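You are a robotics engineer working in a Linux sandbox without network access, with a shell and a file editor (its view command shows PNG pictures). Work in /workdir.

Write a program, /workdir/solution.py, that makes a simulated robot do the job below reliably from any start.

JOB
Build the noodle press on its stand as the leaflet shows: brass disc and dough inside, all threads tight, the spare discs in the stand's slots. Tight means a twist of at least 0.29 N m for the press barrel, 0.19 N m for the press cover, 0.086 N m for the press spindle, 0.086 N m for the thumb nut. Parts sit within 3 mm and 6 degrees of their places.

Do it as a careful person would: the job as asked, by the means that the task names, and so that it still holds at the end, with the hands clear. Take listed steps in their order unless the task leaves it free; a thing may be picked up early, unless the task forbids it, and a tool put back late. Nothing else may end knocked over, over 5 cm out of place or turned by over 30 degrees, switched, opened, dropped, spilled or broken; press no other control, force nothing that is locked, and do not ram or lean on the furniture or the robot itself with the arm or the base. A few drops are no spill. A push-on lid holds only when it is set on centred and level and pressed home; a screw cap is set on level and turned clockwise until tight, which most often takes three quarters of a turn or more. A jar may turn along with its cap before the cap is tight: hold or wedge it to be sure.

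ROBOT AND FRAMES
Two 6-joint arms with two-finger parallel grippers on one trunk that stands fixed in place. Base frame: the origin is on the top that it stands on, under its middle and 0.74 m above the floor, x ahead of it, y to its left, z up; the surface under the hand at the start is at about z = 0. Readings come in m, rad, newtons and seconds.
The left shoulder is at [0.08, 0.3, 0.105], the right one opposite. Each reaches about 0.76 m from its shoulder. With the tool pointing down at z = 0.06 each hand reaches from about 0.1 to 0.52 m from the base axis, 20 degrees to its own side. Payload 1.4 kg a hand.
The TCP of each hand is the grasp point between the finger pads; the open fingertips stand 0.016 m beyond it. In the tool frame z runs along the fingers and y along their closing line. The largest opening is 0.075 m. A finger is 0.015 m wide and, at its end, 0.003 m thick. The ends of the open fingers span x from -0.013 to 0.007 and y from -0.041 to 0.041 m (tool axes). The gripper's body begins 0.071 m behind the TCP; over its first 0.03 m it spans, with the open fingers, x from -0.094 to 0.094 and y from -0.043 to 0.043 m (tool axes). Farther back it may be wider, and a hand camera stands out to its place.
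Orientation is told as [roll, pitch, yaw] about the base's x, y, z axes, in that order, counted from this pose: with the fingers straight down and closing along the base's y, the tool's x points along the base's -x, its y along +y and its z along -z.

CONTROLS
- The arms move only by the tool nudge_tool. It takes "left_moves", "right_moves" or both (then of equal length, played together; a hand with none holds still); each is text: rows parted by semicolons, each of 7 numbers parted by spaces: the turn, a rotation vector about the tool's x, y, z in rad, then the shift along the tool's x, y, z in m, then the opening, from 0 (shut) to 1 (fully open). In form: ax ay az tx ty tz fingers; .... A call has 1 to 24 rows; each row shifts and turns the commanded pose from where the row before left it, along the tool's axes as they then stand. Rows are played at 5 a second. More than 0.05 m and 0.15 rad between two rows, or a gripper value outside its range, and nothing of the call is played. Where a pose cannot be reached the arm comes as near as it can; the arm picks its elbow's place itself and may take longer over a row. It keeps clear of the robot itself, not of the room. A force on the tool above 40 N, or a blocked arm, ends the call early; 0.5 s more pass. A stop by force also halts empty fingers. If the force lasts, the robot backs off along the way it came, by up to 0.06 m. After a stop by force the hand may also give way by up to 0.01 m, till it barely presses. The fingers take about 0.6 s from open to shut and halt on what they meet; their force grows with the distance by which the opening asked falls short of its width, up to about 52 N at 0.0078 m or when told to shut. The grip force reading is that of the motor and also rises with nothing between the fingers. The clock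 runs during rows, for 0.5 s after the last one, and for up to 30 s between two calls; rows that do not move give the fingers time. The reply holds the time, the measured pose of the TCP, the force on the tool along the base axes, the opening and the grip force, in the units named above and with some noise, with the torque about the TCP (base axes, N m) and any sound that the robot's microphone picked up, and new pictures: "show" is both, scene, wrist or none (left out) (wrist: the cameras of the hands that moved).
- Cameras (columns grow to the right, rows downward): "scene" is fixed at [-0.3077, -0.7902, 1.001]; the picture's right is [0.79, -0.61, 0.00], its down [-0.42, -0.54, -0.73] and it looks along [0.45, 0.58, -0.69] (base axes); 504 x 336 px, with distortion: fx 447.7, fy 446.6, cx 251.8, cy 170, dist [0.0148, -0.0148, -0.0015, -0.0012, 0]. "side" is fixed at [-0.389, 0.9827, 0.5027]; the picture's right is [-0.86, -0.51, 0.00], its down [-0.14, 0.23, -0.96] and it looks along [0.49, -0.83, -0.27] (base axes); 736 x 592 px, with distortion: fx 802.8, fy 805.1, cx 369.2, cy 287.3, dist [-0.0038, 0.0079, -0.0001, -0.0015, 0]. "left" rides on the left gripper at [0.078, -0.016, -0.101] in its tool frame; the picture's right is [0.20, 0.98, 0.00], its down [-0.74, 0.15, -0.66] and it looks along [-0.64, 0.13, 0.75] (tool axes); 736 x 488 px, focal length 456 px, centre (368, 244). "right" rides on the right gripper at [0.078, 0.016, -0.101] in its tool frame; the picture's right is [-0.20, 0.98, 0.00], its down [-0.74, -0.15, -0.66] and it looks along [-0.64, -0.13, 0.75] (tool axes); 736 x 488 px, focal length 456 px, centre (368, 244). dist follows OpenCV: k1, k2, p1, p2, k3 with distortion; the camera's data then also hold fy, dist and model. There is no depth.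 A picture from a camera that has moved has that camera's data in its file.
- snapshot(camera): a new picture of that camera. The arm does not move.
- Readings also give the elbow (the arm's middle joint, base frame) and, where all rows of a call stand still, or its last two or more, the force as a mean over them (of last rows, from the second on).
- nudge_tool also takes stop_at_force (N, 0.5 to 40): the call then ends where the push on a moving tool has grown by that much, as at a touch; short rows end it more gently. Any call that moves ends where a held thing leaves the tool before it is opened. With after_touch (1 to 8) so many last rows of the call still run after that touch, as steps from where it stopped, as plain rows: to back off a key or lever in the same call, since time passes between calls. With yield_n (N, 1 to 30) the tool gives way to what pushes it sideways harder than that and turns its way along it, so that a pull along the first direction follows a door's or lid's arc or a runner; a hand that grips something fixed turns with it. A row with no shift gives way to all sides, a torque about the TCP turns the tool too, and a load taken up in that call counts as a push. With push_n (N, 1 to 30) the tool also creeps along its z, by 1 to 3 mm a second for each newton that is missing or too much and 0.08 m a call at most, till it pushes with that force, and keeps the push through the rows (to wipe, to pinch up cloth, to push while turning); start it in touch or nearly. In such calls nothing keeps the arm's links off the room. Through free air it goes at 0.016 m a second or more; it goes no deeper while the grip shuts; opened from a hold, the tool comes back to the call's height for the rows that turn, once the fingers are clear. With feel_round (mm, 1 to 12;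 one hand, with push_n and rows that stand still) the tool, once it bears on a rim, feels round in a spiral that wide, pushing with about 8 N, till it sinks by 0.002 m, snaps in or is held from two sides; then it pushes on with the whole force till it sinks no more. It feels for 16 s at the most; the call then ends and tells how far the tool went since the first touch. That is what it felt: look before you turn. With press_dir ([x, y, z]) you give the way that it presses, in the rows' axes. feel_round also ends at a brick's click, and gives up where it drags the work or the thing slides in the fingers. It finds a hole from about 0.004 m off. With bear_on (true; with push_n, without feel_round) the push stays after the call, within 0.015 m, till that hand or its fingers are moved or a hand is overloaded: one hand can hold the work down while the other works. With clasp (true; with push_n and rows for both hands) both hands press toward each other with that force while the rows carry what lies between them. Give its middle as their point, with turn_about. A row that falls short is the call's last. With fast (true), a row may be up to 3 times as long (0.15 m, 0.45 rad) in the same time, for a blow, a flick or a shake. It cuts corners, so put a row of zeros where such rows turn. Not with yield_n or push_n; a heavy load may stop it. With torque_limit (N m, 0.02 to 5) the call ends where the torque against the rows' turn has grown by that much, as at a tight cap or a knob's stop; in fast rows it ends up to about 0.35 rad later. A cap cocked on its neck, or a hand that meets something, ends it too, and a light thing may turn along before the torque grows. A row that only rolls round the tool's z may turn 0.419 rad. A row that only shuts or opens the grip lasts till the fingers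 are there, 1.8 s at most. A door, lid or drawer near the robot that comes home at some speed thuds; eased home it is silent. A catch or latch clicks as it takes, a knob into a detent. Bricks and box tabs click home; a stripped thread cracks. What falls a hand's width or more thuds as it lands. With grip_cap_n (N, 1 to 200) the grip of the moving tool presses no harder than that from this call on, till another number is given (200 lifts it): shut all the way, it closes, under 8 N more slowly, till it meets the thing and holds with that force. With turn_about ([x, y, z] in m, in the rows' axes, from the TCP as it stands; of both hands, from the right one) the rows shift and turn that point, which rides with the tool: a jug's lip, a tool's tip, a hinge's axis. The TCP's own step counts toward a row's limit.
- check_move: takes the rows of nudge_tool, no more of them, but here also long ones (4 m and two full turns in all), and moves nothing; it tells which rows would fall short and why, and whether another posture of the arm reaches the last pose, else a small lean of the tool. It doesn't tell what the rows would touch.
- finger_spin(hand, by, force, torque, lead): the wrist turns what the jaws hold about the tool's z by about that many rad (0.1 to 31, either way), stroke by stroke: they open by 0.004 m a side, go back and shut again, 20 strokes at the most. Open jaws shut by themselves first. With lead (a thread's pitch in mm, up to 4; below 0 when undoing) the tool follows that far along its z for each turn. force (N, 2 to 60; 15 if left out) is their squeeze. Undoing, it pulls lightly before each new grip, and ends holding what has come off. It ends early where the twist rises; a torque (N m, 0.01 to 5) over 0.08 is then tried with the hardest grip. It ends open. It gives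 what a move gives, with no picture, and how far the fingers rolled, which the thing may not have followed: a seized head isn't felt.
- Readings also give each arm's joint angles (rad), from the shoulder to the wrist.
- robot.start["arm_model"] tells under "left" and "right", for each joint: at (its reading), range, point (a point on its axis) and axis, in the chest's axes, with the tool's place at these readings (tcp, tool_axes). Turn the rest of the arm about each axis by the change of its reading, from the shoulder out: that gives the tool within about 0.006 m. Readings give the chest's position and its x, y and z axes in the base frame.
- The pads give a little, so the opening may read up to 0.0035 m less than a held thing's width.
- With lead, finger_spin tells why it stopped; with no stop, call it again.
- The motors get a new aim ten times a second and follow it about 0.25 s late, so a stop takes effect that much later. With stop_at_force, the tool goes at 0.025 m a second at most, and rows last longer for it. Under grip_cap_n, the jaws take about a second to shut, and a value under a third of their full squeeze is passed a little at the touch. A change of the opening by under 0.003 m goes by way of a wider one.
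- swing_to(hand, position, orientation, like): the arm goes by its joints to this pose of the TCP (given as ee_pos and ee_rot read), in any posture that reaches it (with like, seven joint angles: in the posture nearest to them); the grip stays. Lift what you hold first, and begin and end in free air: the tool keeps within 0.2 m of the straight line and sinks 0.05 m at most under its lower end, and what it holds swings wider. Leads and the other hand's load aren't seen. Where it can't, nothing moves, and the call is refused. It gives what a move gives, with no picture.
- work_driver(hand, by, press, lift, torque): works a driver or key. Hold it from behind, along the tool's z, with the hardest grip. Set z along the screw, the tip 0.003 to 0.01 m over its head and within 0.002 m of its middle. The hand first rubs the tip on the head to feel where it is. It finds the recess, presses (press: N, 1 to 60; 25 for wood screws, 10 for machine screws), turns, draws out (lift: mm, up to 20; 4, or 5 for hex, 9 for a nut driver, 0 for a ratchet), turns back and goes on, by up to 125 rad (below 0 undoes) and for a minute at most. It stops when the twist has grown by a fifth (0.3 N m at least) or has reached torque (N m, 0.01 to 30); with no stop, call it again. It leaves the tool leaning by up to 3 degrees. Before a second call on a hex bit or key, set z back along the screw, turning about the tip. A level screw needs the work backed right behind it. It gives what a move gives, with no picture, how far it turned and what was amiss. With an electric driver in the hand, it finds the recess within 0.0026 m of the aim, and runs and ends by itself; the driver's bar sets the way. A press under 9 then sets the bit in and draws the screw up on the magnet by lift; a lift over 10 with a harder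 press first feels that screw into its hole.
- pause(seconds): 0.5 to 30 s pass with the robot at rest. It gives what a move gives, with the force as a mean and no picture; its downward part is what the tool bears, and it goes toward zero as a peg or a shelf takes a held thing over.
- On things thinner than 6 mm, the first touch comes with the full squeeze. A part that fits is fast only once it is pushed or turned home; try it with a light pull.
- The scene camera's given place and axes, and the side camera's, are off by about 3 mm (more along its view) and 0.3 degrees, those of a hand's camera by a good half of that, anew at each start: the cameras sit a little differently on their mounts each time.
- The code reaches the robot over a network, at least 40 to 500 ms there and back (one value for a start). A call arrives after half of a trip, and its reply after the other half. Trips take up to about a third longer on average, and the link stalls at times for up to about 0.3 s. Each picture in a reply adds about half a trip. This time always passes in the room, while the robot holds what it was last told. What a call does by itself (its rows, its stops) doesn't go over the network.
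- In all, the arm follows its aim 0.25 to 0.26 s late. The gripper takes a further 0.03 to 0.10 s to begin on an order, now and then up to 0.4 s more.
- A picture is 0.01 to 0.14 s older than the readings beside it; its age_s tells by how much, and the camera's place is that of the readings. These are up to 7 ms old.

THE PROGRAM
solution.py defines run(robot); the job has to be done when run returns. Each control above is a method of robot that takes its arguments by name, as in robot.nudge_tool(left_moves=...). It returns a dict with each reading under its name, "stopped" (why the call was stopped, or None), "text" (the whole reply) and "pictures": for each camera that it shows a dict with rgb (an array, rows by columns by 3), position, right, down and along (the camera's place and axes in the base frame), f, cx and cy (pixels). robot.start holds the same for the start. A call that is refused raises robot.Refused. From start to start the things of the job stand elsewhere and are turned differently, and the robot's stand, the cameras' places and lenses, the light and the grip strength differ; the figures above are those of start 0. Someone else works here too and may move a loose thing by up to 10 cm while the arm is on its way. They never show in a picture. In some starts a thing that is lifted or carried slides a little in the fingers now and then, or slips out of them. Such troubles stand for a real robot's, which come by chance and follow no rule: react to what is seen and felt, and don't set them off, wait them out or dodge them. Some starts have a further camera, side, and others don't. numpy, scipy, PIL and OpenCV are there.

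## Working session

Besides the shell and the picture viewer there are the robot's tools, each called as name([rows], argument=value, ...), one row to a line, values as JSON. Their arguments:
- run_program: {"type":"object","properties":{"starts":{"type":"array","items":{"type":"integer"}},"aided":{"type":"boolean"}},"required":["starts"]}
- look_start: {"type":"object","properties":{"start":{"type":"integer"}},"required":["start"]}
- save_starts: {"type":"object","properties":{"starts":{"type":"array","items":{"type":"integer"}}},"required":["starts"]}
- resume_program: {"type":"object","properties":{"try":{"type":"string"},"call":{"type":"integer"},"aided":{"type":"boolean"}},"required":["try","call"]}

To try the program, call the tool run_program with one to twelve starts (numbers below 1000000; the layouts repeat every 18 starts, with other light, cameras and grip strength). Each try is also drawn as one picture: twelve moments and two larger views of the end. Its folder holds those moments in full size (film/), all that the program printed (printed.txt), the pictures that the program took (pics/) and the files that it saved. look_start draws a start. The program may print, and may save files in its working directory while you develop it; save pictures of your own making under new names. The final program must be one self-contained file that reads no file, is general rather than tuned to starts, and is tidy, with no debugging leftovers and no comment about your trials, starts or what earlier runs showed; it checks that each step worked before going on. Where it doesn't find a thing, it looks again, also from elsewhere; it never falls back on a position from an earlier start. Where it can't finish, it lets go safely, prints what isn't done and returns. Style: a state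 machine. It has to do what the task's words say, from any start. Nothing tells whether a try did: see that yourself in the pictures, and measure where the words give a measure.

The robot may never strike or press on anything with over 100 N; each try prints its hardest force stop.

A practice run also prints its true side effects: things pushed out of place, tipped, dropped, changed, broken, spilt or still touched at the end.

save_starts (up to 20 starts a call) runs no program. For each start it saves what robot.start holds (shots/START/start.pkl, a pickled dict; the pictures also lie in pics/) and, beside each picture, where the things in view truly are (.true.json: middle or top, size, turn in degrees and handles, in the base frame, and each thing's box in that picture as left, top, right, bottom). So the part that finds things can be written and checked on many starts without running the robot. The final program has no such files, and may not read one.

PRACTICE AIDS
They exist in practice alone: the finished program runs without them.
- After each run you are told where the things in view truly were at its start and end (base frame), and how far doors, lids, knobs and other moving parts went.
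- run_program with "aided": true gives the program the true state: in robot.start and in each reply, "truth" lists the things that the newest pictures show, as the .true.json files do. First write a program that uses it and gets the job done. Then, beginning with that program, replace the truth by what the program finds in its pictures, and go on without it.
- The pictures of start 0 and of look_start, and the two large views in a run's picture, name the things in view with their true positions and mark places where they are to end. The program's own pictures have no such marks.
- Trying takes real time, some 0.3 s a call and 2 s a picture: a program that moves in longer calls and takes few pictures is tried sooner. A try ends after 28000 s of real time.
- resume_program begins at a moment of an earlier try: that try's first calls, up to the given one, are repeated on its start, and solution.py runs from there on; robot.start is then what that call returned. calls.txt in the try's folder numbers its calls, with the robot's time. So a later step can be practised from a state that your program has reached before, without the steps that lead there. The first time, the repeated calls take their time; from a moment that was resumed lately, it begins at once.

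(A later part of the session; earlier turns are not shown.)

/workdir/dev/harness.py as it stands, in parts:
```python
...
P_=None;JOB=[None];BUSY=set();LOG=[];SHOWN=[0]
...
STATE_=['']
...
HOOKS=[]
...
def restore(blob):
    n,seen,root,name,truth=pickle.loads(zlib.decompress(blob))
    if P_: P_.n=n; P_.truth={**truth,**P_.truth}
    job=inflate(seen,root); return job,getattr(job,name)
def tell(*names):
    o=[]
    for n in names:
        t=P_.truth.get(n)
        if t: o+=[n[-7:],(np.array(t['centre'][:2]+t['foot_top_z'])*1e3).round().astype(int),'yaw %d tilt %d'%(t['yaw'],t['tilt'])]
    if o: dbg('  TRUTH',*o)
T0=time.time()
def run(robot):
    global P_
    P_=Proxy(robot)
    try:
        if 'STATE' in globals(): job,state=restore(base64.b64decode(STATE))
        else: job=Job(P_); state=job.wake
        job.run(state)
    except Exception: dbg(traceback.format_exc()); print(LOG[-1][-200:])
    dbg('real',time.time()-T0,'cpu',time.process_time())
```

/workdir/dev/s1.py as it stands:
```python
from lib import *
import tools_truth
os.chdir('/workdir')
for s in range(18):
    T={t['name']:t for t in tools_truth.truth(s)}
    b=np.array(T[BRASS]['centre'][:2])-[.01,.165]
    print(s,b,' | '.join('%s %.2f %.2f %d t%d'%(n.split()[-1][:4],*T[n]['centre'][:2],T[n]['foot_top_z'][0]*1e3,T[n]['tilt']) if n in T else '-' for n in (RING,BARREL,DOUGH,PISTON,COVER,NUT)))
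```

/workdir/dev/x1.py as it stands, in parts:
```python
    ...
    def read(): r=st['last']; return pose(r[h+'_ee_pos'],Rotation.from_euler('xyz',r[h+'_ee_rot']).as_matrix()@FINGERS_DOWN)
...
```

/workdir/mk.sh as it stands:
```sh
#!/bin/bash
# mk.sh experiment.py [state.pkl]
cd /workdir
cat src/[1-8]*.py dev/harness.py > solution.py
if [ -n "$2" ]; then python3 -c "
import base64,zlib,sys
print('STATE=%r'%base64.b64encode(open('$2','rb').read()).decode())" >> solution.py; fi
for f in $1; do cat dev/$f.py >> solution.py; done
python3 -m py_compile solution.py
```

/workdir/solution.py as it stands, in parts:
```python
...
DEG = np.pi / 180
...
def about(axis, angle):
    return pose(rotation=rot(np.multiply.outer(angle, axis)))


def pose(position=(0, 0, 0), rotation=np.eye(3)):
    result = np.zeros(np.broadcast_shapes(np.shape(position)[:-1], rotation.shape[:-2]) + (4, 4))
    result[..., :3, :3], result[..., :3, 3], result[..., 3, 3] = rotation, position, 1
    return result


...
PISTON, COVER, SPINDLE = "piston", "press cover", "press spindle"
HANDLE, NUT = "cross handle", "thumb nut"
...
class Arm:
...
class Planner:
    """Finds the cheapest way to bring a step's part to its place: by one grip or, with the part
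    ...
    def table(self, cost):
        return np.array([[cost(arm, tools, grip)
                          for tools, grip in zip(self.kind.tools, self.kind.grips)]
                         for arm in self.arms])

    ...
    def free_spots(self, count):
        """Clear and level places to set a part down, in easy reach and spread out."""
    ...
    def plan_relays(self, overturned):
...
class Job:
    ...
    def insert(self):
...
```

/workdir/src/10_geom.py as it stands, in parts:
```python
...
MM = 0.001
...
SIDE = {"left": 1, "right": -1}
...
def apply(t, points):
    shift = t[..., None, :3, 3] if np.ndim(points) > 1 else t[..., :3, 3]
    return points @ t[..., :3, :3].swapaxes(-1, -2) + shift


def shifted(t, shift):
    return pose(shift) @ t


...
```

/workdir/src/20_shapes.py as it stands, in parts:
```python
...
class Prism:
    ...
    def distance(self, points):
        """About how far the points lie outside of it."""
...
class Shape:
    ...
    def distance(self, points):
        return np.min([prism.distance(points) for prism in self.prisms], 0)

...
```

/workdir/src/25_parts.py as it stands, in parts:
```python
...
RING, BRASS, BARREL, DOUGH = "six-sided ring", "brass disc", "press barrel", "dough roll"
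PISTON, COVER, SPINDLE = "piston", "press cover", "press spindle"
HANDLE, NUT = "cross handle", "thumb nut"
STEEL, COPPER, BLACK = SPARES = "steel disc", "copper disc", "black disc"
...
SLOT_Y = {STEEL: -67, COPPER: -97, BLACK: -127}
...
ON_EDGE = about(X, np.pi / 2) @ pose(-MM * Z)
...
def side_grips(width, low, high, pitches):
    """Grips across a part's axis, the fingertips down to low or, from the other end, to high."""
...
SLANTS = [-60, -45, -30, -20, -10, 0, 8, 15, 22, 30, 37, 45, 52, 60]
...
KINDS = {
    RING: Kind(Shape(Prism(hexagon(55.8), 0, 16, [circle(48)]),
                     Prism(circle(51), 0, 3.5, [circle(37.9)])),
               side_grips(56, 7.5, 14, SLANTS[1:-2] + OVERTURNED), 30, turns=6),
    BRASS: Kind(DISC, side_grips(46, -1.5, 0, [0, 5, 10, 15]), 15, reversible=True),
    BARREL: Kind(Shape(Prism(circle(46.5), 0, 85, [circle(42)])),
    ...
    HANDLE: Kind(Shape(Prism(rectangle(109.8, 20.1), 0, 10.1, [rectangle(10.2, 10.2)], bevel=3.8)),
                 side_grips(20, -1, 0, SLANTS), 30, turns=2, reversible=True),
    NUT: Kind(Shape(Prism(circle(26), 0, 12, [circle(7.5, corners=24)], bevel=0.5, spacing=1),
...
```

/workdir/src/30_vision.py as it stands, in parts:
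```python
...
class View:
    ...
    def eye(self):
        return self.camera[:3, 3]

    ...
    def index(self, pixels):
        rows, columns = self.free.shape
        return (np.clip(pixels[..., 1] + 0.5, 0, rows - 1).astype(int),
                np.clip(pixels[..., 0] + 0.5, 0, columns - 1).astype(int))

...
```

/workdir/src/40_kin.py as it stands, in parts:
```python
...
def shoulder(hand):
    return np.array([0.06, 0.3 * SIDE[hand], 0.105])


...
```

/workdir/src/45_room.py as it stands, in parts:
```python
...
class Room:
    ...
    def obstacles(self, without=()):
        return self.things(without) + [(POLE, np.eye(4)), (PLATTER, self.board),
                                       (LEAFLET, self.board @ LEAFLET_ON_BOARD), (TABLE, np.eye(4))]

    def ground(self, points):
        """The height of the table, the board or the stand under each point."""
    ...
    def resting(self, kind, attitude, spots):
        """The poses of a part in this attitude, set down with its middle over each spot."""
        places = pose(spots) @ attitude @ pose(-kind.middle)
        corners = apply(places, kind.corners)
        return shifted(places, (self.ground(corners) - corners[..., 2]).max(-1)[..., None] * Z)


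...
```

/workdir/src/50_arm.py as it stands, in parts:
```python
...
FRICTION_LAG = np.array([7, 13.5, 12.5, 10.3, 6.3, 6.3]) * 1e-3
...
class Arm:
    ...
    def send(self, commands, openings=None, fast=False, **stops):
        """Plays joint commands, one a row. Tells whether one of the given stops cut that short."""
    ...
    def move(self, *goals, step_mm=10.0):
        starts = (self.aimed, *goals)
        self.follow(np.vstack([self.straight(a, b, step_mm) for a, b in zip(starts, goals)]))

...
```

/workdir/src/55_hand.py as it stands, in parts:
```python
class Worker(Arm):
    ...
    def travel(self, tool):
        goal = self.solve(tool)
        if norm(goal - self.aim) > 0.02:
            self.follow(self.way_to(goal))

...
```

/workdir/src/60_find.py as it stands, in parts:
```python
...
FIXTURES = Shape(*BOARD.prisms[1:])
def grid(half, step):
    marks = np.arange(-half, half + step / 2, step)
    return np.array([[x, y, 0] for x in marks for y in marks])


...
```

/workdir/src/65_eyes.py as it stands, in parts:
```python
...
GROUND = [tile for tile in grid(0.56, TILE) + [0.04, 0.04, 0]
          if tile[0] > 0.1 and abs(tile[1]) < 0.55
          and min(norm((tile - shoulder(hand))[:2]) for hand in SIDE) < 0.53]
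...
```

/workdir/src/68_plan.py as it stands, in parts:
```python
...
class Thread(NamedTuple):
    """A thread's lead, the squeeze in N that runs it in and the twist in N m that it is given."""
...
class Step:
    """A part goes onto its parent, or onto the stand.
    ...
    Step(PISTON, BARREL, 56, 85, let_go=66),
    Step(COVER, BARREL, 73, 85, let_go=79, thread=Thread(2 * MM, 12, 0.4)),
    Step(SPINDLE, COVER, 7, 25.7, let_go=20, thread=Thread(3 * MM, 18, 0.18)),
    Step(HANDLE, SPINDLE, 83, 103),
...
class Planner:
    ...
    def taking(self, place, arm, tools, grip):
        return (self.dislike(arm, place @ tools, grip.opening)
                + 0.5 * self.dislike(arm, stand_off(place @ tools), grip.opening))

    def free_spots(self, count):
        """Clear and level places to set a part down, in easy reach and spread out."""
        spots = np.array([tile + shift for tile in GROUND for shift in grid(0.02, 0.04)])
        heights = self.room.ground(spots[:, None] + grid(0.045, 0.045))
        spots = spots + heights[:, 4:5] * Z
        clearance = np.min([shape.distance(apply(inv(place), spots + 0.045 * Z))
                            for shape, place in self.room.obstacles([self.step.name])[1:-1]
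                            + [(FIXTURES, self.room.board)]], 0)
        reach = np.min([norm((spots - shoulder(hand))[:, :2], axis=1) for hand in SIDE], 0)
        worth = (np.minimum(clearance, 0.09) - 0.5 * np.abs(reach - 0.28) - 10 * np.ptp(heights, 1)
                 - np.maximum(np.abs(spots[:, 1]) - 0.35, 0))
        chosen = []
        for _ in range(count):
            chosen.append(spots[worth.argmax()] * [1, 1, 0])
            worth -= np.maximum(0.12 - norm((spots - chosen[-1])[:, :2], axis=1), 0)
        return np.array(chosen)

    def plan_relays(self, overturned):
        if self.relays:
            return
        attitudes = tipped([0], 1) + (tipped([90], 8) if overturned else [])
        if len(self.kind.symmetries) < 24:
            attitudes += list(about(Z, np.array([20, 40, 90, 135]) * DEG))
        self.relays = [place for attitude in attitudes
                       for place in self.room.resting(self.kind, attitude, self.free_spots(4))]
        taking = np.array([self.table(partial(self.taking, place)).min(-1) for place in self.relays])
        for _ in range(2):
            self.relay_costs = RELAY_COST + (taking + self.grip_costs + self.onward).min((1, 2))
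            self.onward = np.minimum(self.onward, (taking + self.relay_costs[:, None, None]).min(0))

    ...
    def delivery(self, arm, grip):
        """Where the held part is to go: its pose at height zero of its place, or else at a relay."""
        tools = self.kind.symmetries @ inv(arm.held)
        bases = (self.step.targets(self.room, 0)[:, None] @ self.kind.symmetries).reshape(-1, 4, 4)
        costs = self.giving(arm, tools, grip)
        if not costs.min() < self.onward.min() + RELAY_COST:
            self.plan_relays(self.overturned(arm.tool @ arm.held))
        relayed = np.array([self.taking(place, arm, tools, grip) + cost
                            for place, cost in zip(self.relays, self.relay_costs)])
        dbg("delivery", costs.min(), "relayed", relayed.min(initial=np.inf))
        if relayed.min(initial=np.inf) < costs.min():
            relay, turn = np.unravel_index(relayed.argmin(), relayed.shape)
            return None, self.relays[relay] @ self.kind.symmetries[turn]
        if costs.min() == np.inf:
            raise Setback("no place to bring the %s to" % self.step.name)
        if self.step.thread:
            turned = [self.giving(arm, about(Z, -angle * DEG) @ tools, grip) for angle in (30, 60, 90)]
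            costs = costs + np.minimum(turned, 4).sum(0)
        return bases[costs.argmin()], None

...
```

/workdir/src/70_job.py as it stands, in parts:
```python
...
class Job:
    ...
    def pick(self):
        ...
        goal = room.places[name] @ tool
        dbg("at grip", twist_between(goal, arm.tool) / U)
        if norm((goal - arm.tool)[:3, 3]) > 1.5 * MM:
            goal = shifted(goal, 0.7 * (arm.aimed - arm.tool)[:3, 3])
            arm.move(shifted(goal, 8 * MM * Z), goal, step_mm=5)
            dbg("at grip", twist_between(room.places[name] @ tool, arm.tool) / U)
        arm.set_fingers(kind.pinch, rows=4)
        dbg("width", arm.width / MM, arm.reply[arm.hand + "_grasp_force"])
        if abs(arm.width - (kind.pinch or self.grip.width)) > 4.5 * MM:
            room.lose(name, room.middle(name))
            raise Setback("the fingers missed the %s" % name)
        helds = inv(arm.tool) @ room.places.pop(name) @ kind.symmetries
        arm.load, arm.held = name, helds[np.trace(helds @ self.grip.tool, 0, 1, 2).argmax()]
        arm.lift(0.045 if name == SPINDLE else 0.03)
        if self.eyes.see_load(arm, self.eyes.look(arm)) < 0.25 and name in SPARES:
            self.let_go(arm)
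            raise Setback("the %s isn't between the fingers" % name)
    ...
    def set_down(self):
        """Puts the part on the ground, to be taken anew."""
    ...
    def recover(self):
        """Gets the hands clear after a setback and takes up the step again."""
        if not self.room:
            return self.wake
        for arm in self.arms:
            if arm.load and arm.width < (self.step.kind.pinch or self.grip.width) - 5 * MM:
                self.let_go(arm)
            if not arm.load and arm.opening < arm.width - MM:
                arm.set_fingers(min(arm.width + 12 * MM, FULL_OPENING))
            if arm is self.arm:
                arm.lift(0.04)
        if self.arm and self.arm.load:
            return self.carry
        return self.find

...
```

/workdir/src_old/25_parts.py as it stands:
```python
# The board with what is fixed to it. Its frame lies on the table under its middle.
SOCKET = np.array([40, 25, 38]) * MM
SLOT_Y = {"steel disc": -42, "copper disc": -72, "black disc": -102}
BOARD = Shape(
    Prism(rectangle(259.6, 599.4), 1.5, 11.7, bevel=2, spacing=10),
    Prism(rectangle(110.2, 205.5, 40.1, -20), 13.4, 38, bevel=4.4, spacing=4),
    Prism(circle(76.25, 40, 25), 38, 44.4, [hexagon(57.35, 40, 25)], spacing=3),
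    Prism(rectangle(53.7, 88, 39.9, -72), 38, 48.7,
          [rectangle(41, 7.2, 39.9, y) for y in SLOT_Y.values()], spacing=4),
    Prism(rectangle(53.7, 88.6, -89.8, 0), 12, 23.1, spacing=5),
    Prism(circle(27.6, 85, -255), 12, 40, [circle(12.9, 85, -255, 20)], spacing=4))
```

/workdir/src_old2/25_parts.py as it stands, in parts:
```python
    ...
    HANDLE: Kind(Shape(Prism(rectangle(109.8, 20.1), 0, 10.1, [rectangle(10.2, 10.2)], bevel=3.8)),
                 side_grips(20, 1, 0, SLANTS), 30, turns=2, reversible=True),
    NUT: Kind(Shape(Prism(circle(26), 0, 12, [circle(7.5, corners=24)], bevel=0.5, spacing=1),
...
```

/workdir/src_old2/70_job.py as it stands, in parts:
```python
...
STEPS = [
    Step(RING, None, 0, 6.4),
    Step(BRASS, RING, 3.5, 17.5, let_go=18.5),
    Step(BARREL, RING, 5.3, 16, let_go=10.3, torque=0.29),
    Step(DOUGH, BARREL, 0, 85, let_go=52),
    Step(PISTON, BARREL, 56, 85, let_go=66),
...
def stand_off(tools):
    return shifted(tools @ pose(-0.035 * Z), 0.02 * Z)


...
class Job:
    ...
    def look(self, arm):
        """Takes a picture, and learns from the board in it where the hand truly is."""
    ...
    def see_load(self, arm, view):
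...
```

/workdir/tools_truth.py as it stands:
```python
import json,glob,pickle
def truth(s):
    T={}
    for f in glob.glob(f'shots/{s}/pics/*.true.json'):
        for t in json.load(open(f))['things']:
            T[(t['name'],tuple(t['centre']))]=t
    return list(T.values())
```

View /workdir/v/a.png

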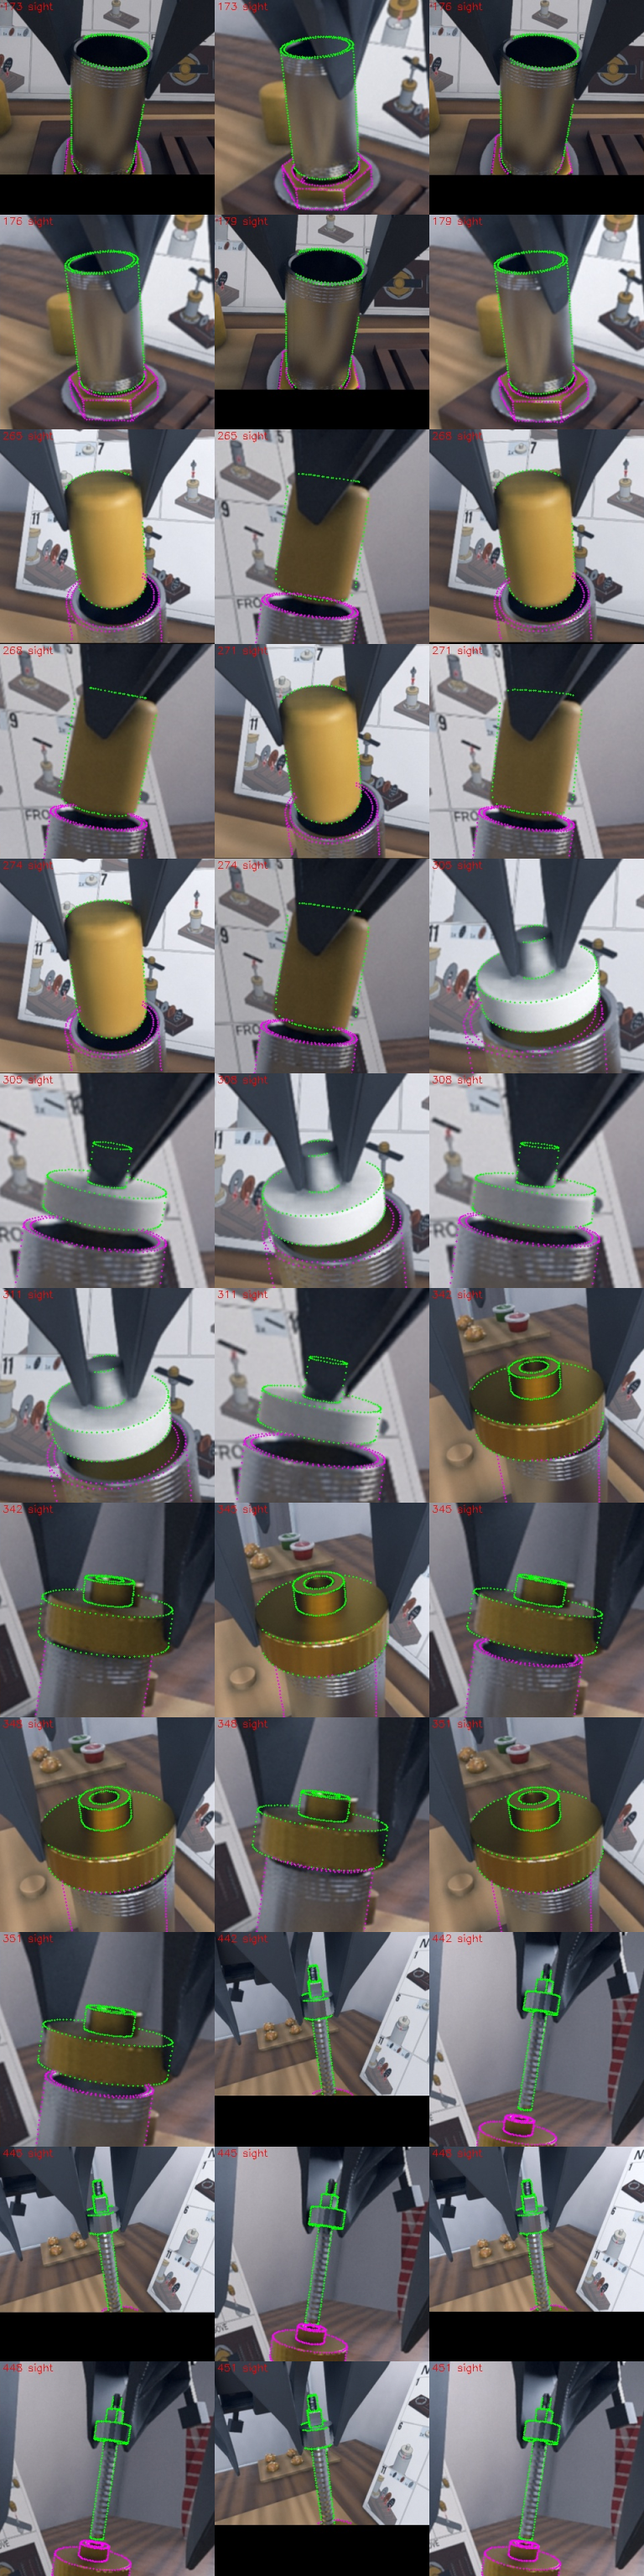

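```bash
cd /workdir && grep -v " cal " runs/020_start34/log.txt | cut -c1-130 | sed -n '/^ 571/,$p' | grep -v "parent\|== find\|== choose"| head -70; sed -n '/screw/,$p' runs/020_start47/log.txt | grep -v " cal " | cut -c1-150| head -12
```

```text
 571  1026 locate press spindle 0.19 570 [2.5  0.15 1.49] [-1.79 -0.1 ] yaw 0.73 [0.16 0.19 0.16]
 572  1029 == tighten press spindle real 1568
 573  1032 friction 0.00
 575  1034 twist 2 0.09 [-0.6, -0.2, 4.9]
 575  1034   TRUTH spindle [383 -77 122 225] yaw -147 tilt 0 s stand [ 382 -122   12   49] yaw -91 tilt 0
 576  1035 twist 4 0.05 [0.7, -1.0, 4.6]
 576  1035   TRUTH spindle [383 -77 121 225] yaw -149 tilt 0 s stand [ 382 -122   12   49] yaw -91 tilt 0
 577  1036 twist 6 0.27 [-0.1, -2.5, 3.9]
 577  1036   TRUTH spindle [383 -77 121 225] yaw -151 tilt 0 s stand [ 382 -122   12   49] yaw -91 tilt 0
 580  1041 == check press spindle real 1583
 582  1041 locate press spindle 0.41 556 [ 4.02 -2.14  3.18] [0.15 0.99] yaw 70.65 [0.34 0.33 0.31 0.35 0.33 0.35 0.38 0.41 0.35]
 582  1041   TRUTH spindle [383 -77 122 225] yaw -150 tilt 0 s stand [ 382 -122   12   49] yaw -91 tilt 0
 582  1041 == pick cross handle real 1584
 582  1041 grasp right grip 8 pitch 22.00 total 8.95 take 0.51 min 0.39 1.18 relays 20
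 588  1056 refit cross handle 0.68 153 [ 4.17 -0.38 -3.57 -1.14 -0.94  0.01]
 590  1060 refit cross handle 0.41 218 [-4.42  0.32  3.3   0.04  0.4   0.14]
 590  1060 at grip [-1.05 -0.75 -5.28  0.38  1.14  0.22]
 591  1063 at grip [-1.57 -0.41 -1.85  0.16  1.54  0.32]
 592  1066 width 19.80 28.60
 593  1068   !! MOVED cross handle [0.295, -0.355, 0.025] [0.296, -0.355, 0.06] 0.00 1
 594  1068 in hand 0.54 124 [ 1.01 -0.01 -1.51 -0.58  0.2  -0.09] width 19.80
 594  1068 == carry cross handle real 1610
 594  1068 delivery inf relayed inf
 594  1068 SETBACK no place to bring the cross handle to
 594  1068 == recover cross handle real 1610
 595  1071 == carry cross handle real 1613
 595  1071 delivery inf relayed inf
 595  1071 SETBACK no place to bring the cross handle to
 595  1071 == recover cross handle real 1613
 596  1073 == carry cross handle real 1616
 596  1073 delivery inf relayed inf
 596  1073 SETBACK no place to bring the cross handle to
 596  1073 == recover cross handle real 1616
 597  1076 == carry cross handle real 1618
 597  1076 delivery inf relayed inf
 597  1076 SETBACK no place to bring the cross handle to
 597  1076 == recover cross handle real 1618
 598  1078 == carry cross handle real 1621
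 598  1078 delivery inf relayed inf
 598  1078 SETBACK no place to bring the cross handle to
 598  1078 == recover cross handle real 1621
 599  1081 == carry cross handle real 1623
 599  1081 delivery inf relayed inf
 599  1081 SETBACK no place to bring the cross handle to
 599  1081 == finish cross handle real 1623
 601  1083 real 1625.86 cpu 77.68
 187   230 == screw press barrel real 395
 189   230 locate press barrel 0.54 474 [0.82 0.21 9.89] [-0.13  0.44] yaw -0.50 [0.54 0.5  0.49]
 189   230 stroke 2.18 left pitch 45.00 130.00
 189   230 SETBACK no clear way for the left arm
 189   230 == recover press barrel real 400
 190   236 == find press barrel real 403
 190   236 == pick press barrel real 403
 190   236 grasp left grip 9 pitch 30.00 total 0.26 take 0.25 min 0.23 0.00 relays 0
 196   243 refit press barrel 0.54 223 [-1.06  0.59 -1.24  0.87  1.31 -0.45]
 198   246 refit press barrel 0.62 246 [ 0.52 -0.4   1.12 -0.94 -1.37 -0.16]
 198   246 at grip [-0.99 -0.63  0.23  0.93  1.48 -0.01]
 199   248 width 46.50 43.20
```

```bash
cd /workdir/dev && python3 s1.py | cut -c1-220; cd ..; grep -v " cal " runs/020_start34/log.txt | cut -c1-150 | sed -n '/== insert press barrel/,/== pick dough/p' | grep -v "parent\|== find\|== choose"| head -70
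```

```text
0 [ 0.29 -0.1 ] ring 0.36 0.14 12 t0 | barr 0.23 0.25 0 t0 | roll 0.16 -0.03 12 t0 | pist 0.34 0.24 0 t0 | cove 0.15 -0.21 -2 t19 | nut 0.21 -0.31 12 t0
1 [0.34 0.05] ring 0.27 0.30 12 t0 | barr 0.29 0.38 0 t0 | roll 0.42 0.39 0 t0 | pist 0.15 0.20 0 t0 | cove 0.15 -0.07 0 t0 | nut 0.27 -0.04 12 t0
2 [ 0.34 -0.05] ring 0.18 0.20 -1 t12 | barr 0.25 0.29 0 t0 | roll 0.16 0.04 -7 t90 | pist 0.28 0.09 12 t0 | cove 0.16 -0.12 0 t0 | nut 0.39 -0.26 12 t0
3 [0.29 0.  ] ring 0.13 -0.10 -3 t13 | barr 0.37 0.19 12 t0 | roll 0.14 0.17 0 t0 | pist 0.26 0.32 0 t0 | cove 0.28 -0.34 0 t0 | nut 0.41 0.04 12 t0
4 [ 0.34 -0.05] ring 0.44 0.09 12 t0 | barr 0.49 0.21 0 t0 | roll 0.25 0.18 12 t0 | pist 0.36 0.29 0 t0 | cove 0.19 -0.23 -3 t15 | nut 0.45 -0.37 0 t0
5 [0.34 0.  ] ring 0.17 0.21 0 t0 | barr 0.32 0.38 -8 t90 | roll 0.27 0.11 12 t0 | pist 0.42 0.35 0 t0 | cove 0.50 -0.27 0 t0 | nut 0.16 0.00 0 t0
6 [0.34 0.05] ring 0.25 0.27 12 t0 | barr 0.50 0.41 -3 t90 | roll 0.15 0.16 0 t0 | pist 0.20 0.12 -2 t41 | cove 0.42 -0.30 0 t0 | nut 0.24 -0.16 12 t0
7 [ 0.34 -0.05] ring 0.20 0.11 -3 t21 | barr 0.19 0.27 0 t0 | roll 0.41 0.18 12 t0 | pist 0.18 -0.09 0 t0 | cove 0.49 -0.35 -2 t14 | nut 0.47 -0.18 12 t0
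8 [ 0.34 -0.15] ring 0.41 0.16 -4 t18 | barr 0.19 0.19 -6 t90 | roll 0.30 0.20 0 t0 | pist 0.16 -0.06 0 t0 | cove 0.33 -0.48 0 t0 | nut 0.51 -0.43 0 t0
9 [ 0.29 -0.1 ] ring 0.22 0.20 12 t0 | barr 0.32 0.23 0 t0 | roll 0.13 -0.00 0 t0 | pist 0.39 0.06 12 t0 | cove 0.25 -0.29 12 t0 | nut 0.40 -0.43 0 t180
10 [ 0.34 -0.15] ring 0.18 -0.24 0 t0 | barr 0.18 0.09 0 t0 | roll 0.16 -0.02 0 t0 | pist 0.29 0.17 0 t0 | cove 0.25 -0.01 12 t0 | nut 0.40 -0.34 12 t0
11 [ 0.34 -0.05] ring 0.16 -0.00 0 t0 | barr 0.33 0.19 12 t0 | roll 0.19 0.14 0 t0 | pist 0.22 0.23 12 t0 | cove 0.16 -0.08 0 t0 | nut 0.24 -0.17 12 t0
12 [0.29 0.  ] ring 0.18 0.13 12 t0 | barr 0.32 0.36 -9 t90 | roll 0.24 0.35 0 t0 | pist 0.37 0.35 0 t0 | cove 0.43 -0.32 -2 t13 | nut 0.14 -0.19 0 t0
13 [ 0.34 -0.1 ] ring 0.34 0.14 12 t0 | barr 0.15 0.08 0 t0 | roll 0.23 -0.03 12 t0 | pist 0.23 0.15 12 t0 | cove 0.41 -0.30 12 t0 | nut 0.43 -0.42 0 t0
14 [ 0.34 -0.05] ring 0.27 0.04 12 t0 | barr 0.28 0.32 -8 t90 | roll 0.28 0.13 12 t0 | pist 0.24 0.30 0 t0 | cove 0.45 -0.39 0 t0 | nut 0.18 -0.01 0 t0
15 [ 0.34 -0.15] ring 0.26 0.01 12 t0 | barr 0.23 0.10 12 t0 | roll 0.17 -0.06 -8 t90 | pist 0.36 0.19 0 t0 | cove 0.18 -0.36 0 t0 | nut 0.37 -0.36 12 t0
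16 [ 0.34 -0.1 ] ring 0.25 -0.23 12 t0 | barr 0.43 0.12 12 t0 | roll 0.45 0.04 12 t0 | pist 0.17 0.13 0 t0 | cove 0.15 -0.09 0 t0 | nut 0.46 -0.29 12 t0
17 [ 0.34 -0.1 ] ring 0.27 0.00 12 t0 | barr 0.17 0.00 0 t0 | roll 0.52 0.15 0 t0 | pist 0.47 0.23 0 t0 | cove 0.33 -0.44 0 t0 | nut 0.25 -0.41 -3 t35
 179   268 == insert press barrel real 434
 181   274   !! MOVED brass disc [0.382, -0.075, 0.048] [0.38, -0.074, 0.042] -110.00 0
 181   274 lowered 7.30 [-0.49 -0.7  10.72] lag [  0.07  -2.22 -12.12 -10.54   1.49   3.64]
 181   274   TRUTH  barrel [380 -75  48 133] yaw -116 tilt 0
 181   274 == start_thread press barrel real 444
 182   278   !! MOVED six-sided ring [0.38, -0.075, 0.046] [0.383, -0.078, 0.047] -33.00 1
 182   278   !! MOVED brass disc [0.38, -0.074, 0.042] [0.384, -0.077, 0.043] -113.00 1
 182   278 first turn 90.00 [ 3.9  -6.01 13.86] 0.00
 185   283   TRUTH  barrel [384 -78  48 133] yaw 155 tilt 0
 185   283 == screw press barrel real 459
 187   283 locate press barrel 0.24 457 [ 2.04 -1.76 10.37] [0.36 0.54] yaw -0.01 [0.24 0.16 0.23]
 187   283 stroke 2.09 right pitch 30.00 130.00
 196   307 stroke 0 False 130.00 T 0.10 w 46.80
 196   307   TRUTH  barrel [382 -77  47 134] yaw 26 tilt 2 s stand [ 382 -123   12   49] yaw -91 tilt 0
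 200   320 stroke 1 False 130.00 T 0.08 w 45.30
 200   320   TRUTH  barrel [382 -77  46 132] yaw -105 tilt 1 s stand [ 382 -123   12   49] yaw -91 tilt 0
 204   332 stroke 2 False 130.00 T 0.04 w 46.50
 204   332   TRUTH  barrel [383 -77  45 131] yaw 126 tilt 1 s stand [ 382 -123   12   49] yaw -91 tilt 0
 208   337 locate press barrel 0.28 453 [ 2.9  -5.49  7.79] [-0.15 -0.65] yaw -0.24 [0.22 0.28 0.2 ]
 211   347 stroke 3 False 130.00 T 0.09 w 46.80
 211   347   TRUTH  barrel [382 -77  45 131] yaw -4 tilt 1 s stand [ 382 -123   12   49] yaw -91 tilt 0
 215   361 stroke 4 False 130.00 T 0.05 w 45.60
 215   361   TRUTH  barrel [383 -78  44 130] yaw -134 tilt 1 s stand [ 382 -123   12   49] yaw -91 tilt 0
 219   373 stroke 5 False 130.00 T 0.07 w 46.50
 219   373   TRUTH  barrel [383 -78  43 129] yaw 97 tilt 0 s stand [ 382 -123   12   49] yaw -91 tilt 0
 223   377 locate press barrel 0.23 476 [-1.75 -5.92  6.83] [ 1.86 -0.61] yaw -0.36 [0.23 0.17 0.2 ]
 226   385   !! stopped in row 7 (right hand): the torque grew by the amount asked; the commanded pose is now the measured one
 226   385 stroke 6 True 37.96 T -0.11 w 46.80
 226   385   TRUTH  barrel [382 -77  43 129] yaw 60 tilt 1 s stand [ 382 -123   12   49] yaw -91 tilt 0
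 230   388 locate press barrel 0.24 443 [-0.75 -8.12  6.52] [1.51 0.68] yaw -0.45 [0.23 0.24 0.2 ]
 231   391 == tighten press barrel real 631
 232   394 friction 0.04
 234   396 twist 2 0.11 [1.2, 0.1, 6.9]
 234   396   TRUTH  barrel [382 -77  43 129] yaw 58 tilt 1 s stand [ 382 -123   12   49] yaw -91 tilt 0
 235   397 twist 4 0.21 [1.9, -0.5, 6.9]
 235   397   TRUTH  barrel [382 -77  43 128] yaw 57 tilt 1 s stand [ 382 -123   12   49] yaw -91 tilt 0
 236   398 twist 6 0.20 [1.8, -0.6, 6.6]
 236   398   TRUTH  barrel [383 -78  43 128] yaw 55 tilt 0 s stand [ 382 -123   12   49] yaw -91 tilt 0
 237   399 twist 8 0.36 [4.2, -0.4, 9.3]
 237   399   TRUTH  barrel [383 -78  43 128] yaw 53 tilt 0 s stand [ 382 -123   12   49] yaw -91 tilt 0
 238   400 twist 10 0.38 [3.1, -0.7, 8.9]
 238   400   TRUTH  barrel [383 -78  43 128] yaw 51 tilt 0 s stand [ 382 -123   12   49] yaw -91 tilt 0
 239   401 twist 12 0.47 [4.2, -0.3, 8.7]
 239   401   TRUTH  barrel [383 -78  43 128] yaw 50 tilt 0 s stand [ 382 -123   12   49] yaw -91 tilt 0
 240   402 twist 14 0.55 [2.5, -2.5, 8.5]
 240   402   TRUTH  barrel [383 -78  43 128] yaw 49 tilt 0 s stand [ 382 -123   12   49] yaw -91 tilt 0
 243   407 == check press barrel real 660
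 245   407 locate press barrel 0.26 457 [-3.71 -2.83  7.43] [2.69 0.06] yaw -0.24 [0.24 0.26 0.22 0.13 0.1 ]
 245   407   TRUTH  barrel [383 -78  43 128] yaw 49 tilt 0 s stand [ 382 -123   12   49] yaw -91 tilt 0
 245   407 == pick dough roll real 662
```

```bash
cd /workdir && ls runs/020_start34 | grep -v "^d0\|^state" ; sed -n 270,278p runs/020_start34/calls.txt | cut -c1-250; ls dev; cat src/10_geom.py | sed -n 1,85p
```

```text
calls.txt
film
film.png
log.txt
pics
printed.txt
solution.py
270 446.6 s snapshot
271 447.1 s snapshot
272 450.2 s nudge_tool
273 450.5 s snapshot
274 451.0 s snapshot
275 453.9 s nudge_tool
276 456.5 s nudge_tool
277 460.0 s nudge_tool
278 462.6 s nudge_tool
b.py
ba.py
base0.py
cams.pkl
f1.py
f2.py
fake.py
fr.py
g1.py
g2.py
g3.py
g4.py
g5.py
g6.py
guard.pkl
h1.py
h2.py
harness.py
ik0.py
k.py
k1.py
k2.py
k3.py
k4.py
kin.pkl
lib.py
o1
o2
p1.py
p2.py
s1.py
s2.py
s3.py
s4.py
s5.py
s6.py
s7.py
s8.py
s9.py
t1.py
t2.py
t3.py
t4.py
t5.py
x1.py
x2.py
x3.py
x4.py
x5.py
x6.py
x7.py
y1.py
from contextlib import suppress
from copy import copy
from functools import partial
from typing import NamedTuple

import cv2
import numpy as np
from numpy.linalg import inv, norm
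from scipy.spatial.transform import Rotation

MM = 0.001
DEG = np.pi / 180
X, Y, Z = np.eye(3)
SIDE = {"left": 1, "right": -1}


# ---------------------------------------------------------------------------------------------
# Poses (4 x 4 matrices) and twists (a shift and a turn about a pivot)
# ---------------------------------------------------------------------------------------------

def unit(v):
    return v / np.maximum(norm(v, axis=-1, keepdims=True), 1e-12)


def rot(vector):
    vector = np.array(vector, float)
    return Rotation.from_rotvec(vector.reshape(-1, 3)).as_matrix().reshape(vector.shape + (3,))


def rotvec(matrix):
    return Rotation.from_matrix(matrix[:3, :3]).as_rotvec()


def about(axis, angle):
    return pose(rotation=rot(np.multiply.outer(angle, axis)))


def pose(position=(0, 0, 0), rotation=np.eye(3)):
    result = np.zeros(np.broadcast_shapes(np.shape(position)[:-1], rotation.shape[:-2]) + (4, 4))
    result[..., :3, :3], result[..., :3, 3], result[..., 3, 3] = rotation, position, 1
    return result


def apply(t, points):
    shift = t[..., None, :3, 3] if np.ndim(points) > 1 else t[..., :3, 3]
    return points @ t[..., :3, :3].swapaxes(-1, -2) + shift


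def shifted(t, shift):
    return pose(shift) @ t


def turn_about(pivot, vector):
    r = rot(vector)
    return pose(pivot - r @ pivot, r)


def twisted(t, twist, pivot):
    return pose(twist[..., :3]) @ turn_about(pivot, twist[..., 3:]) @ t


def twist_between(a, b, pivot=None):
    pivot = a[:3, 3] if pivot is None else pivot
    step = b @ inv(a)
    return np.r_[apply(step, pivot) - pivot, rotvec(step)]


def turn_onto(a, b):
    """The shortest turn that takes direction a to direction b."""
    axis = np.cross(a, b)
    return unit(axis) * np.arctan2(norm(axis), a @ b)


def wrap(angle, period=2 * np.pi):
    return (angle + period / 2) % period - period / 2


def tilt(place):
    return np.arccos(np.clip(place[2, 2], -1, 1))


def heading(v):
    return np.arctan2(v[..., 1], v[..., 0])
```

```bash
cd /workdir && cat > dev/off.py <<'EOF'
# offline: from off import *; job,state=load('020_start34',582)
import glob,os,sys,time
os.chdir('/workdir')
_src=''.join(open(f).read() for f in sorted(glob.glob('src/[1-8]*.py'))+['dev/harness.py'])
exec(compile(_src,'solution.py','exec'),globals())
def dbg(*a): print(' '.join('%.2f'%x if isinstance(x,(float,np.floating)) else str(x) for x in a))
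def show(*a,**k): pass
Arm.guarded=lambda s,p:False
def _follow(s,path): s.aim=path[-1]
Arm.follow=_follow
def load(run,n): return restore(open('runs/%s/state_%d.pkl'%(run,n),'rb').read())
EOF
cat > /tmp/a.py <<'EOF'
import sys; sys.path.insert(0,'/workdir/dev')
from off import *
job,state=load('020_start34',582)
print(state.__name__,job.step.name)
room=job.room
for yaw in (0,15,30,45,60,75):
    room.places[SPINDLE]=pose([0.383,-0.077,0.1215])@about(Z,yaw*DEG)
    t=time.time();p=Planner(room,job.arms,job.step)
    print(yaw,p.onward[0,8:],p.onward[1,8:],time.time()-t)
print(p.table(partial(p.taking,room.places[HANDLE])).min(-1))
t=time.time();p.plan_relays(False);print(time.time()-t)
print(p.free_spots(4),p.relay_costs)
EOF
python3 /tmp/a.py
```

```text
pick cross handle
0 [ inf  inf  inf  inf 1.21 1.21] [ inf  inf 1.36 1.21 1.21 1.21] 0.20738911628723145
15 [ inf  inf  inf 1.15 1.13 1.13] [ inf 1.59 1.16 1.13 1.13 1.13] 0.20581626892089844
30 [ inf  inf  inf 1.06 1.05 1.05] [ inf 1.32 1.07 1.05 1.04 1.04] 0.19925761222839355
45 [ inf  inf  inf 1.05 1.04 1.04] [ inf 1.37 1.09 1.07 1.07 1.07] 0.2010951042175293
60 [ inf  inf  inf 1.13 1.12 1.12] [ inf 1.85 1.2  1.15 1.15 1.15] 0.22736072540283203
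75 [ inf  inf  inf 1.39 1.2  1.2 ] [ inf  inf 1.6  1.26 1.23 1.24] 0.20867562294006348
[[ inf  inf  inf  inf  inf  inf  inf  inf  inf  inf  inf  inf  inf  inf]
 [ inf  inf  inf  inf 0.56 0.4  0.36 0.35 0.34 0.65  inf  inf  inf  inf]]
5.419790506362915
[[ 0.26  0.1   0.  ]
 [ 0.14  0.02  0.  ]
 [ 0.34 -0.34  0.  ]
 [ 0.34  0.26  0.  ]] [ 6.59 13.9   6.62 13.28  6.48 13.61  6.43 13.37  6.38 13.51  6.53 13.47  6.65  6.24 13.84 13.66  7.81 13.41  6.5   6.59]
```

```bash
cd /workdir && python3 - <<'EOF'
import re
p='src/68_plan.py'; s=open(p).read()
old=s[s.index("    def free_spots(self, count):"):s.index("    def plan_relays")]
new='''    def free_spots(self):
        """Clear and level places to set a part down: near each arm, farther out, and between."""
        spots = np.array([tile + shift for tile in GROUND for shift in grid(0.03, 0.02)])
        heights = self.room.ground(spots[:, None] + grid(0.045, 0.045))
        spots = spots + heights[:, 4:5] * Z
        clearance = np.min([shape.distance(apply(inv(place), spots + 0.045 * Z))
                            for shape, place in self.room.obstacles([self.step.name])[1:-1]
                            + [(FIXTURES, self.room.board)]], 0)
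        worth = (np.minimum(clearance, 0.09) - 10 * np.ptp(heights, 1)
                 - np.maximum(np.abs(spots[:, 1]) - 0.42, 0))
        left, right = (norm((spots - shoulder(hand))[:, :2], axis=1) for hand in SIDE)
        chosen = []
        for astray in (left - 0.27, right - 0.27, left - 0.37, right - 0.37,
                       np.maximum(np.maximum(left, right) - 0.35, 0)):
            chosen.append(spots[(worth - 0.5 * np.abs(astray)).argmax()] * [1, 1, 0])
            worth -= np.maximum(0.08 - norm((spots - chosen[-1])[:, :2], axis=1), 0)
        return np.array(chosen)

'''
s=s.replace(old,new)
s=s.replace('''        self.relays = [place for attitude in attitudes
                       for place in self.room.resting(self.kind, attitude, self.free_spots(4))]
''','''        spots = self.free_spots()
        self.relays = [place for attitude in attitudes
                       for place in self.room.resting(self.kind, attitude, spots)]
''')
s=s.replace("relayed = np.array([self.taking(place, arm, tools, grip) + cost","relayed = np.array([self.taking(shifted(place, 3 * MM * Z), arm, tools, grip) + cost")
s=s.replace("Step(SPINDLE, COVER, 7, 25.7, let_go=20, thread=Thread(3 * MM","Step(SPINDLE, COVER, 5.5, 25.7, let_go=22, thread=Thread(4 * MM").replace("let_go=79","let_go=78")
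open(p,'w').write(s)
p='src/25_parts.py'; s=open(p).read()
s=s.replace("side_grips(20, -1, 0, SLANTS)","side_grips(20, 1, 0, SLANTS)")
open(p,'w').write(s)
p='dev/harness.py'; s=open(p).read()
s=s.replace("T0=time.time()\n",'''T0=time.time()
SENT=[];_send=Arm.send
def send_(s,commands,openings=None,**k):
    before=s.angles
    try: return _send(s,commands,openings,**k)
    finally:
        with open('sent.pkl','ab') as f: pickle.dump((P_.n,s.hand,getattr(s,'load',None),STATE_[0],np.array(commands),before,s.angles,s.aim,{q:s.reply[s.hand+'_'+q] for q in('wrist_force','torque','grip_width','grasp_force')}),f)
Arm.send=send_
''')
open(p,'w').write(s)
EOF
cat dev/s1.py; python3 /tmp/a.py | tail -8
```

```text
from lib import *
import tools_truth
os.chdir('/workdir')
for s in range(18):
    T={t['name']:t for t in tools_truth.truth(s)}
    b=np.array(T[BRASS]['centre'][:2])-[.01,.165]
    print(s,b,' | '.join('%s %.2f %.2f %d t%d'%(n.split()[-1][:4],*T[n]['centre'][:2],T[n]['foot_top_z'][0]*1e3,T[n]['tilt']) if n in T else '-' for n in (RING,BARREL,DOUGH,PISTON,COVER,NUT)))
15 [ inf  inf  inf 0.79 0.77 0.77] [ inf 1.3  0.8  0.76 0.76 0.77] 0.19913125038146973
30 [ inf  inf  inf 0.7  0.69 0.69] [ inf 1.   0.71 0.69 0.68 0.68] 0.19678163528442383
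45 [ inf  inf  inf 0.69 0.68 0.68] [ inf 1.06 0.73 0.71 0.71 0.71] 0.19800615310668945
60 [ inf  inf  inf 0.77 0.76 0.76] [ inf 1.6  0.85 0.79 0.79 0.79] 0.21172595024108887
75 [ inf  inf  inf 1.11 0.84 0.84] [ inf  inf 1.29 0.9  0.87 0.88] 0.20351934432983398
[[ inf  inf  inf  inf  inf  inf  inf  inf  inf  inf  inf  inf  inf  inf]
 [ inf  inf  inf  inf 0.44 0.27 0.24 0.23 0.23 0.5   inf  inf  inf  inf]]
7.02613091468811Traceback (most recent call last):
  File "/tmp/a.py", line 12, in <module>
    print(p.free_spots(4),p.relay_costs)
          ~~~~~~~~~~~~^^^
TypeError: Planner.free_spots() takes 1 positional argument but 2 were given
```

```bash
cd /workdir && python3 - <<'EOF'
import tools_truth
L=[]
for s in range(18):
    T={t['name']:t for t in tools_truth.truth(s)}
    L.append({n:T[n]['centre'][:2] for n in('six-sided ring','press barrel','dough roll','piston','press cover','thumb nut') if n in T})
open('dev/lay.py','w').write('LAYOUTS=%r\n'%L+'''def layout():
    return int(np.argmin([np.median([norm(np.subtract(P_.truth[n]['centre'][:2],c)) for n,c in l.items() if n in P_.truth]) for l in LAYOUTS]))
''')
EOF
cat > dev/y2.py <<'EOF'
ALL={s.name:s for s in STEPS}
def vbase(s,room):
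    if s.name in SPARES: return room.stand @ pose(SLOT_Y[s.name] * MM * Y) @ ON_EDGE
    h=0;p=s.parent
    while p: h+=ALL[p].seat; p=ALL[p].parent
    return shifted(room.stand,h*Z)
Step.base=vbase
CFG={1:(4,0,BARREL),11:(3,0,RING),13:(4,0,COVER),16:(5.5,0,PISTON),10:(2,0,BARREL),9:(4,0,NUT),3:(3,0,RING),17:(5,0,NUT),0:(4,0,COVER),8:(3,0,BARREL),2:(4,0,RING),15:(3,0,COVER)}
def setup(job,state):
    if state.__name__=='wake':
        cap,pinch,other=CFG[layout()]; dbg('layout',layout(),CFG[layout()])
        KINDS[DOUGH].squeeze=cap; KINDS[DOUGH].pinch=pinch
        STEPS[:]=[ALL[DOUGH],ALL[other]]+[ALL[n] for n in SPARES]
HOOKS.append(setup)
_aim=Job.aim
def aim(self):
    if self.step.name in SPARES: return _aim(self)
    arm=self.arm; home=arm.aimed
    for d in (-Z,X*-1,Y):
        arm.move(shifted(home,0.02*d),step_mm=5); dbg('out',d,(arm.aim-arm.angles)*1e3,(arm.aimed-arm.tool)[:3,3]/MM)
        arm.move(home,step_mm=5); dbg('back',d,(arm.aim-arm.angles)*1e3,(arm.aimed-arm.tool)[:3,3]/MM,'w',arm.width/MM,arm.reply[arm.hand+'_grasp_force'])
    if self.step.name!=DOUGH:
        for k in [0.5,1,1.5,2,2,1,0.5,0,-0.5,-1,-1.5,-1.5]:
            arm.send([arm.aim+k*FRICTION_LAG]); dbg('stair',k,(arm.angles-arm.aim)/FRICTION_LAG)
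    self.eyes.see_load(arm,self.eyes.look(arm)); tell(self.step.name)
    pl=self.planner; places=(self.room.resting(pl.kind,np.eye(4),pl.free_spots())[:,None]@pl.kind.symmetries).reshape(-1,4,4)
    self.target=places[pl.taking(shifted(places,3*MM*Z),arm,inv(arm.held),self.grip).argmin()]
    arm.travel(stand_off(self.target@inv(arm.held)))
    self.set_down(); tell(self.step.name); self.room.mounted.append(self.step.name)
    return self.choose_step
Job.aim=aim
EOF
sed -i 's/if abs(arm.width - (kind.pinch or self.grip.width)) > 4.5 \* MM:/if not -(14 if name == DOUGH else 4.5) * MM < arm.width - self.grip.width < 4.5 * MM:/; s/arm.width < (self.step.kind.pinch or self.grip.width) - 5 \* MM/arm.width < 0.5 * self.grip.width - MM/' src/70_job.py && ./mk.sh "lay y2"
```

```text
(no output)
```

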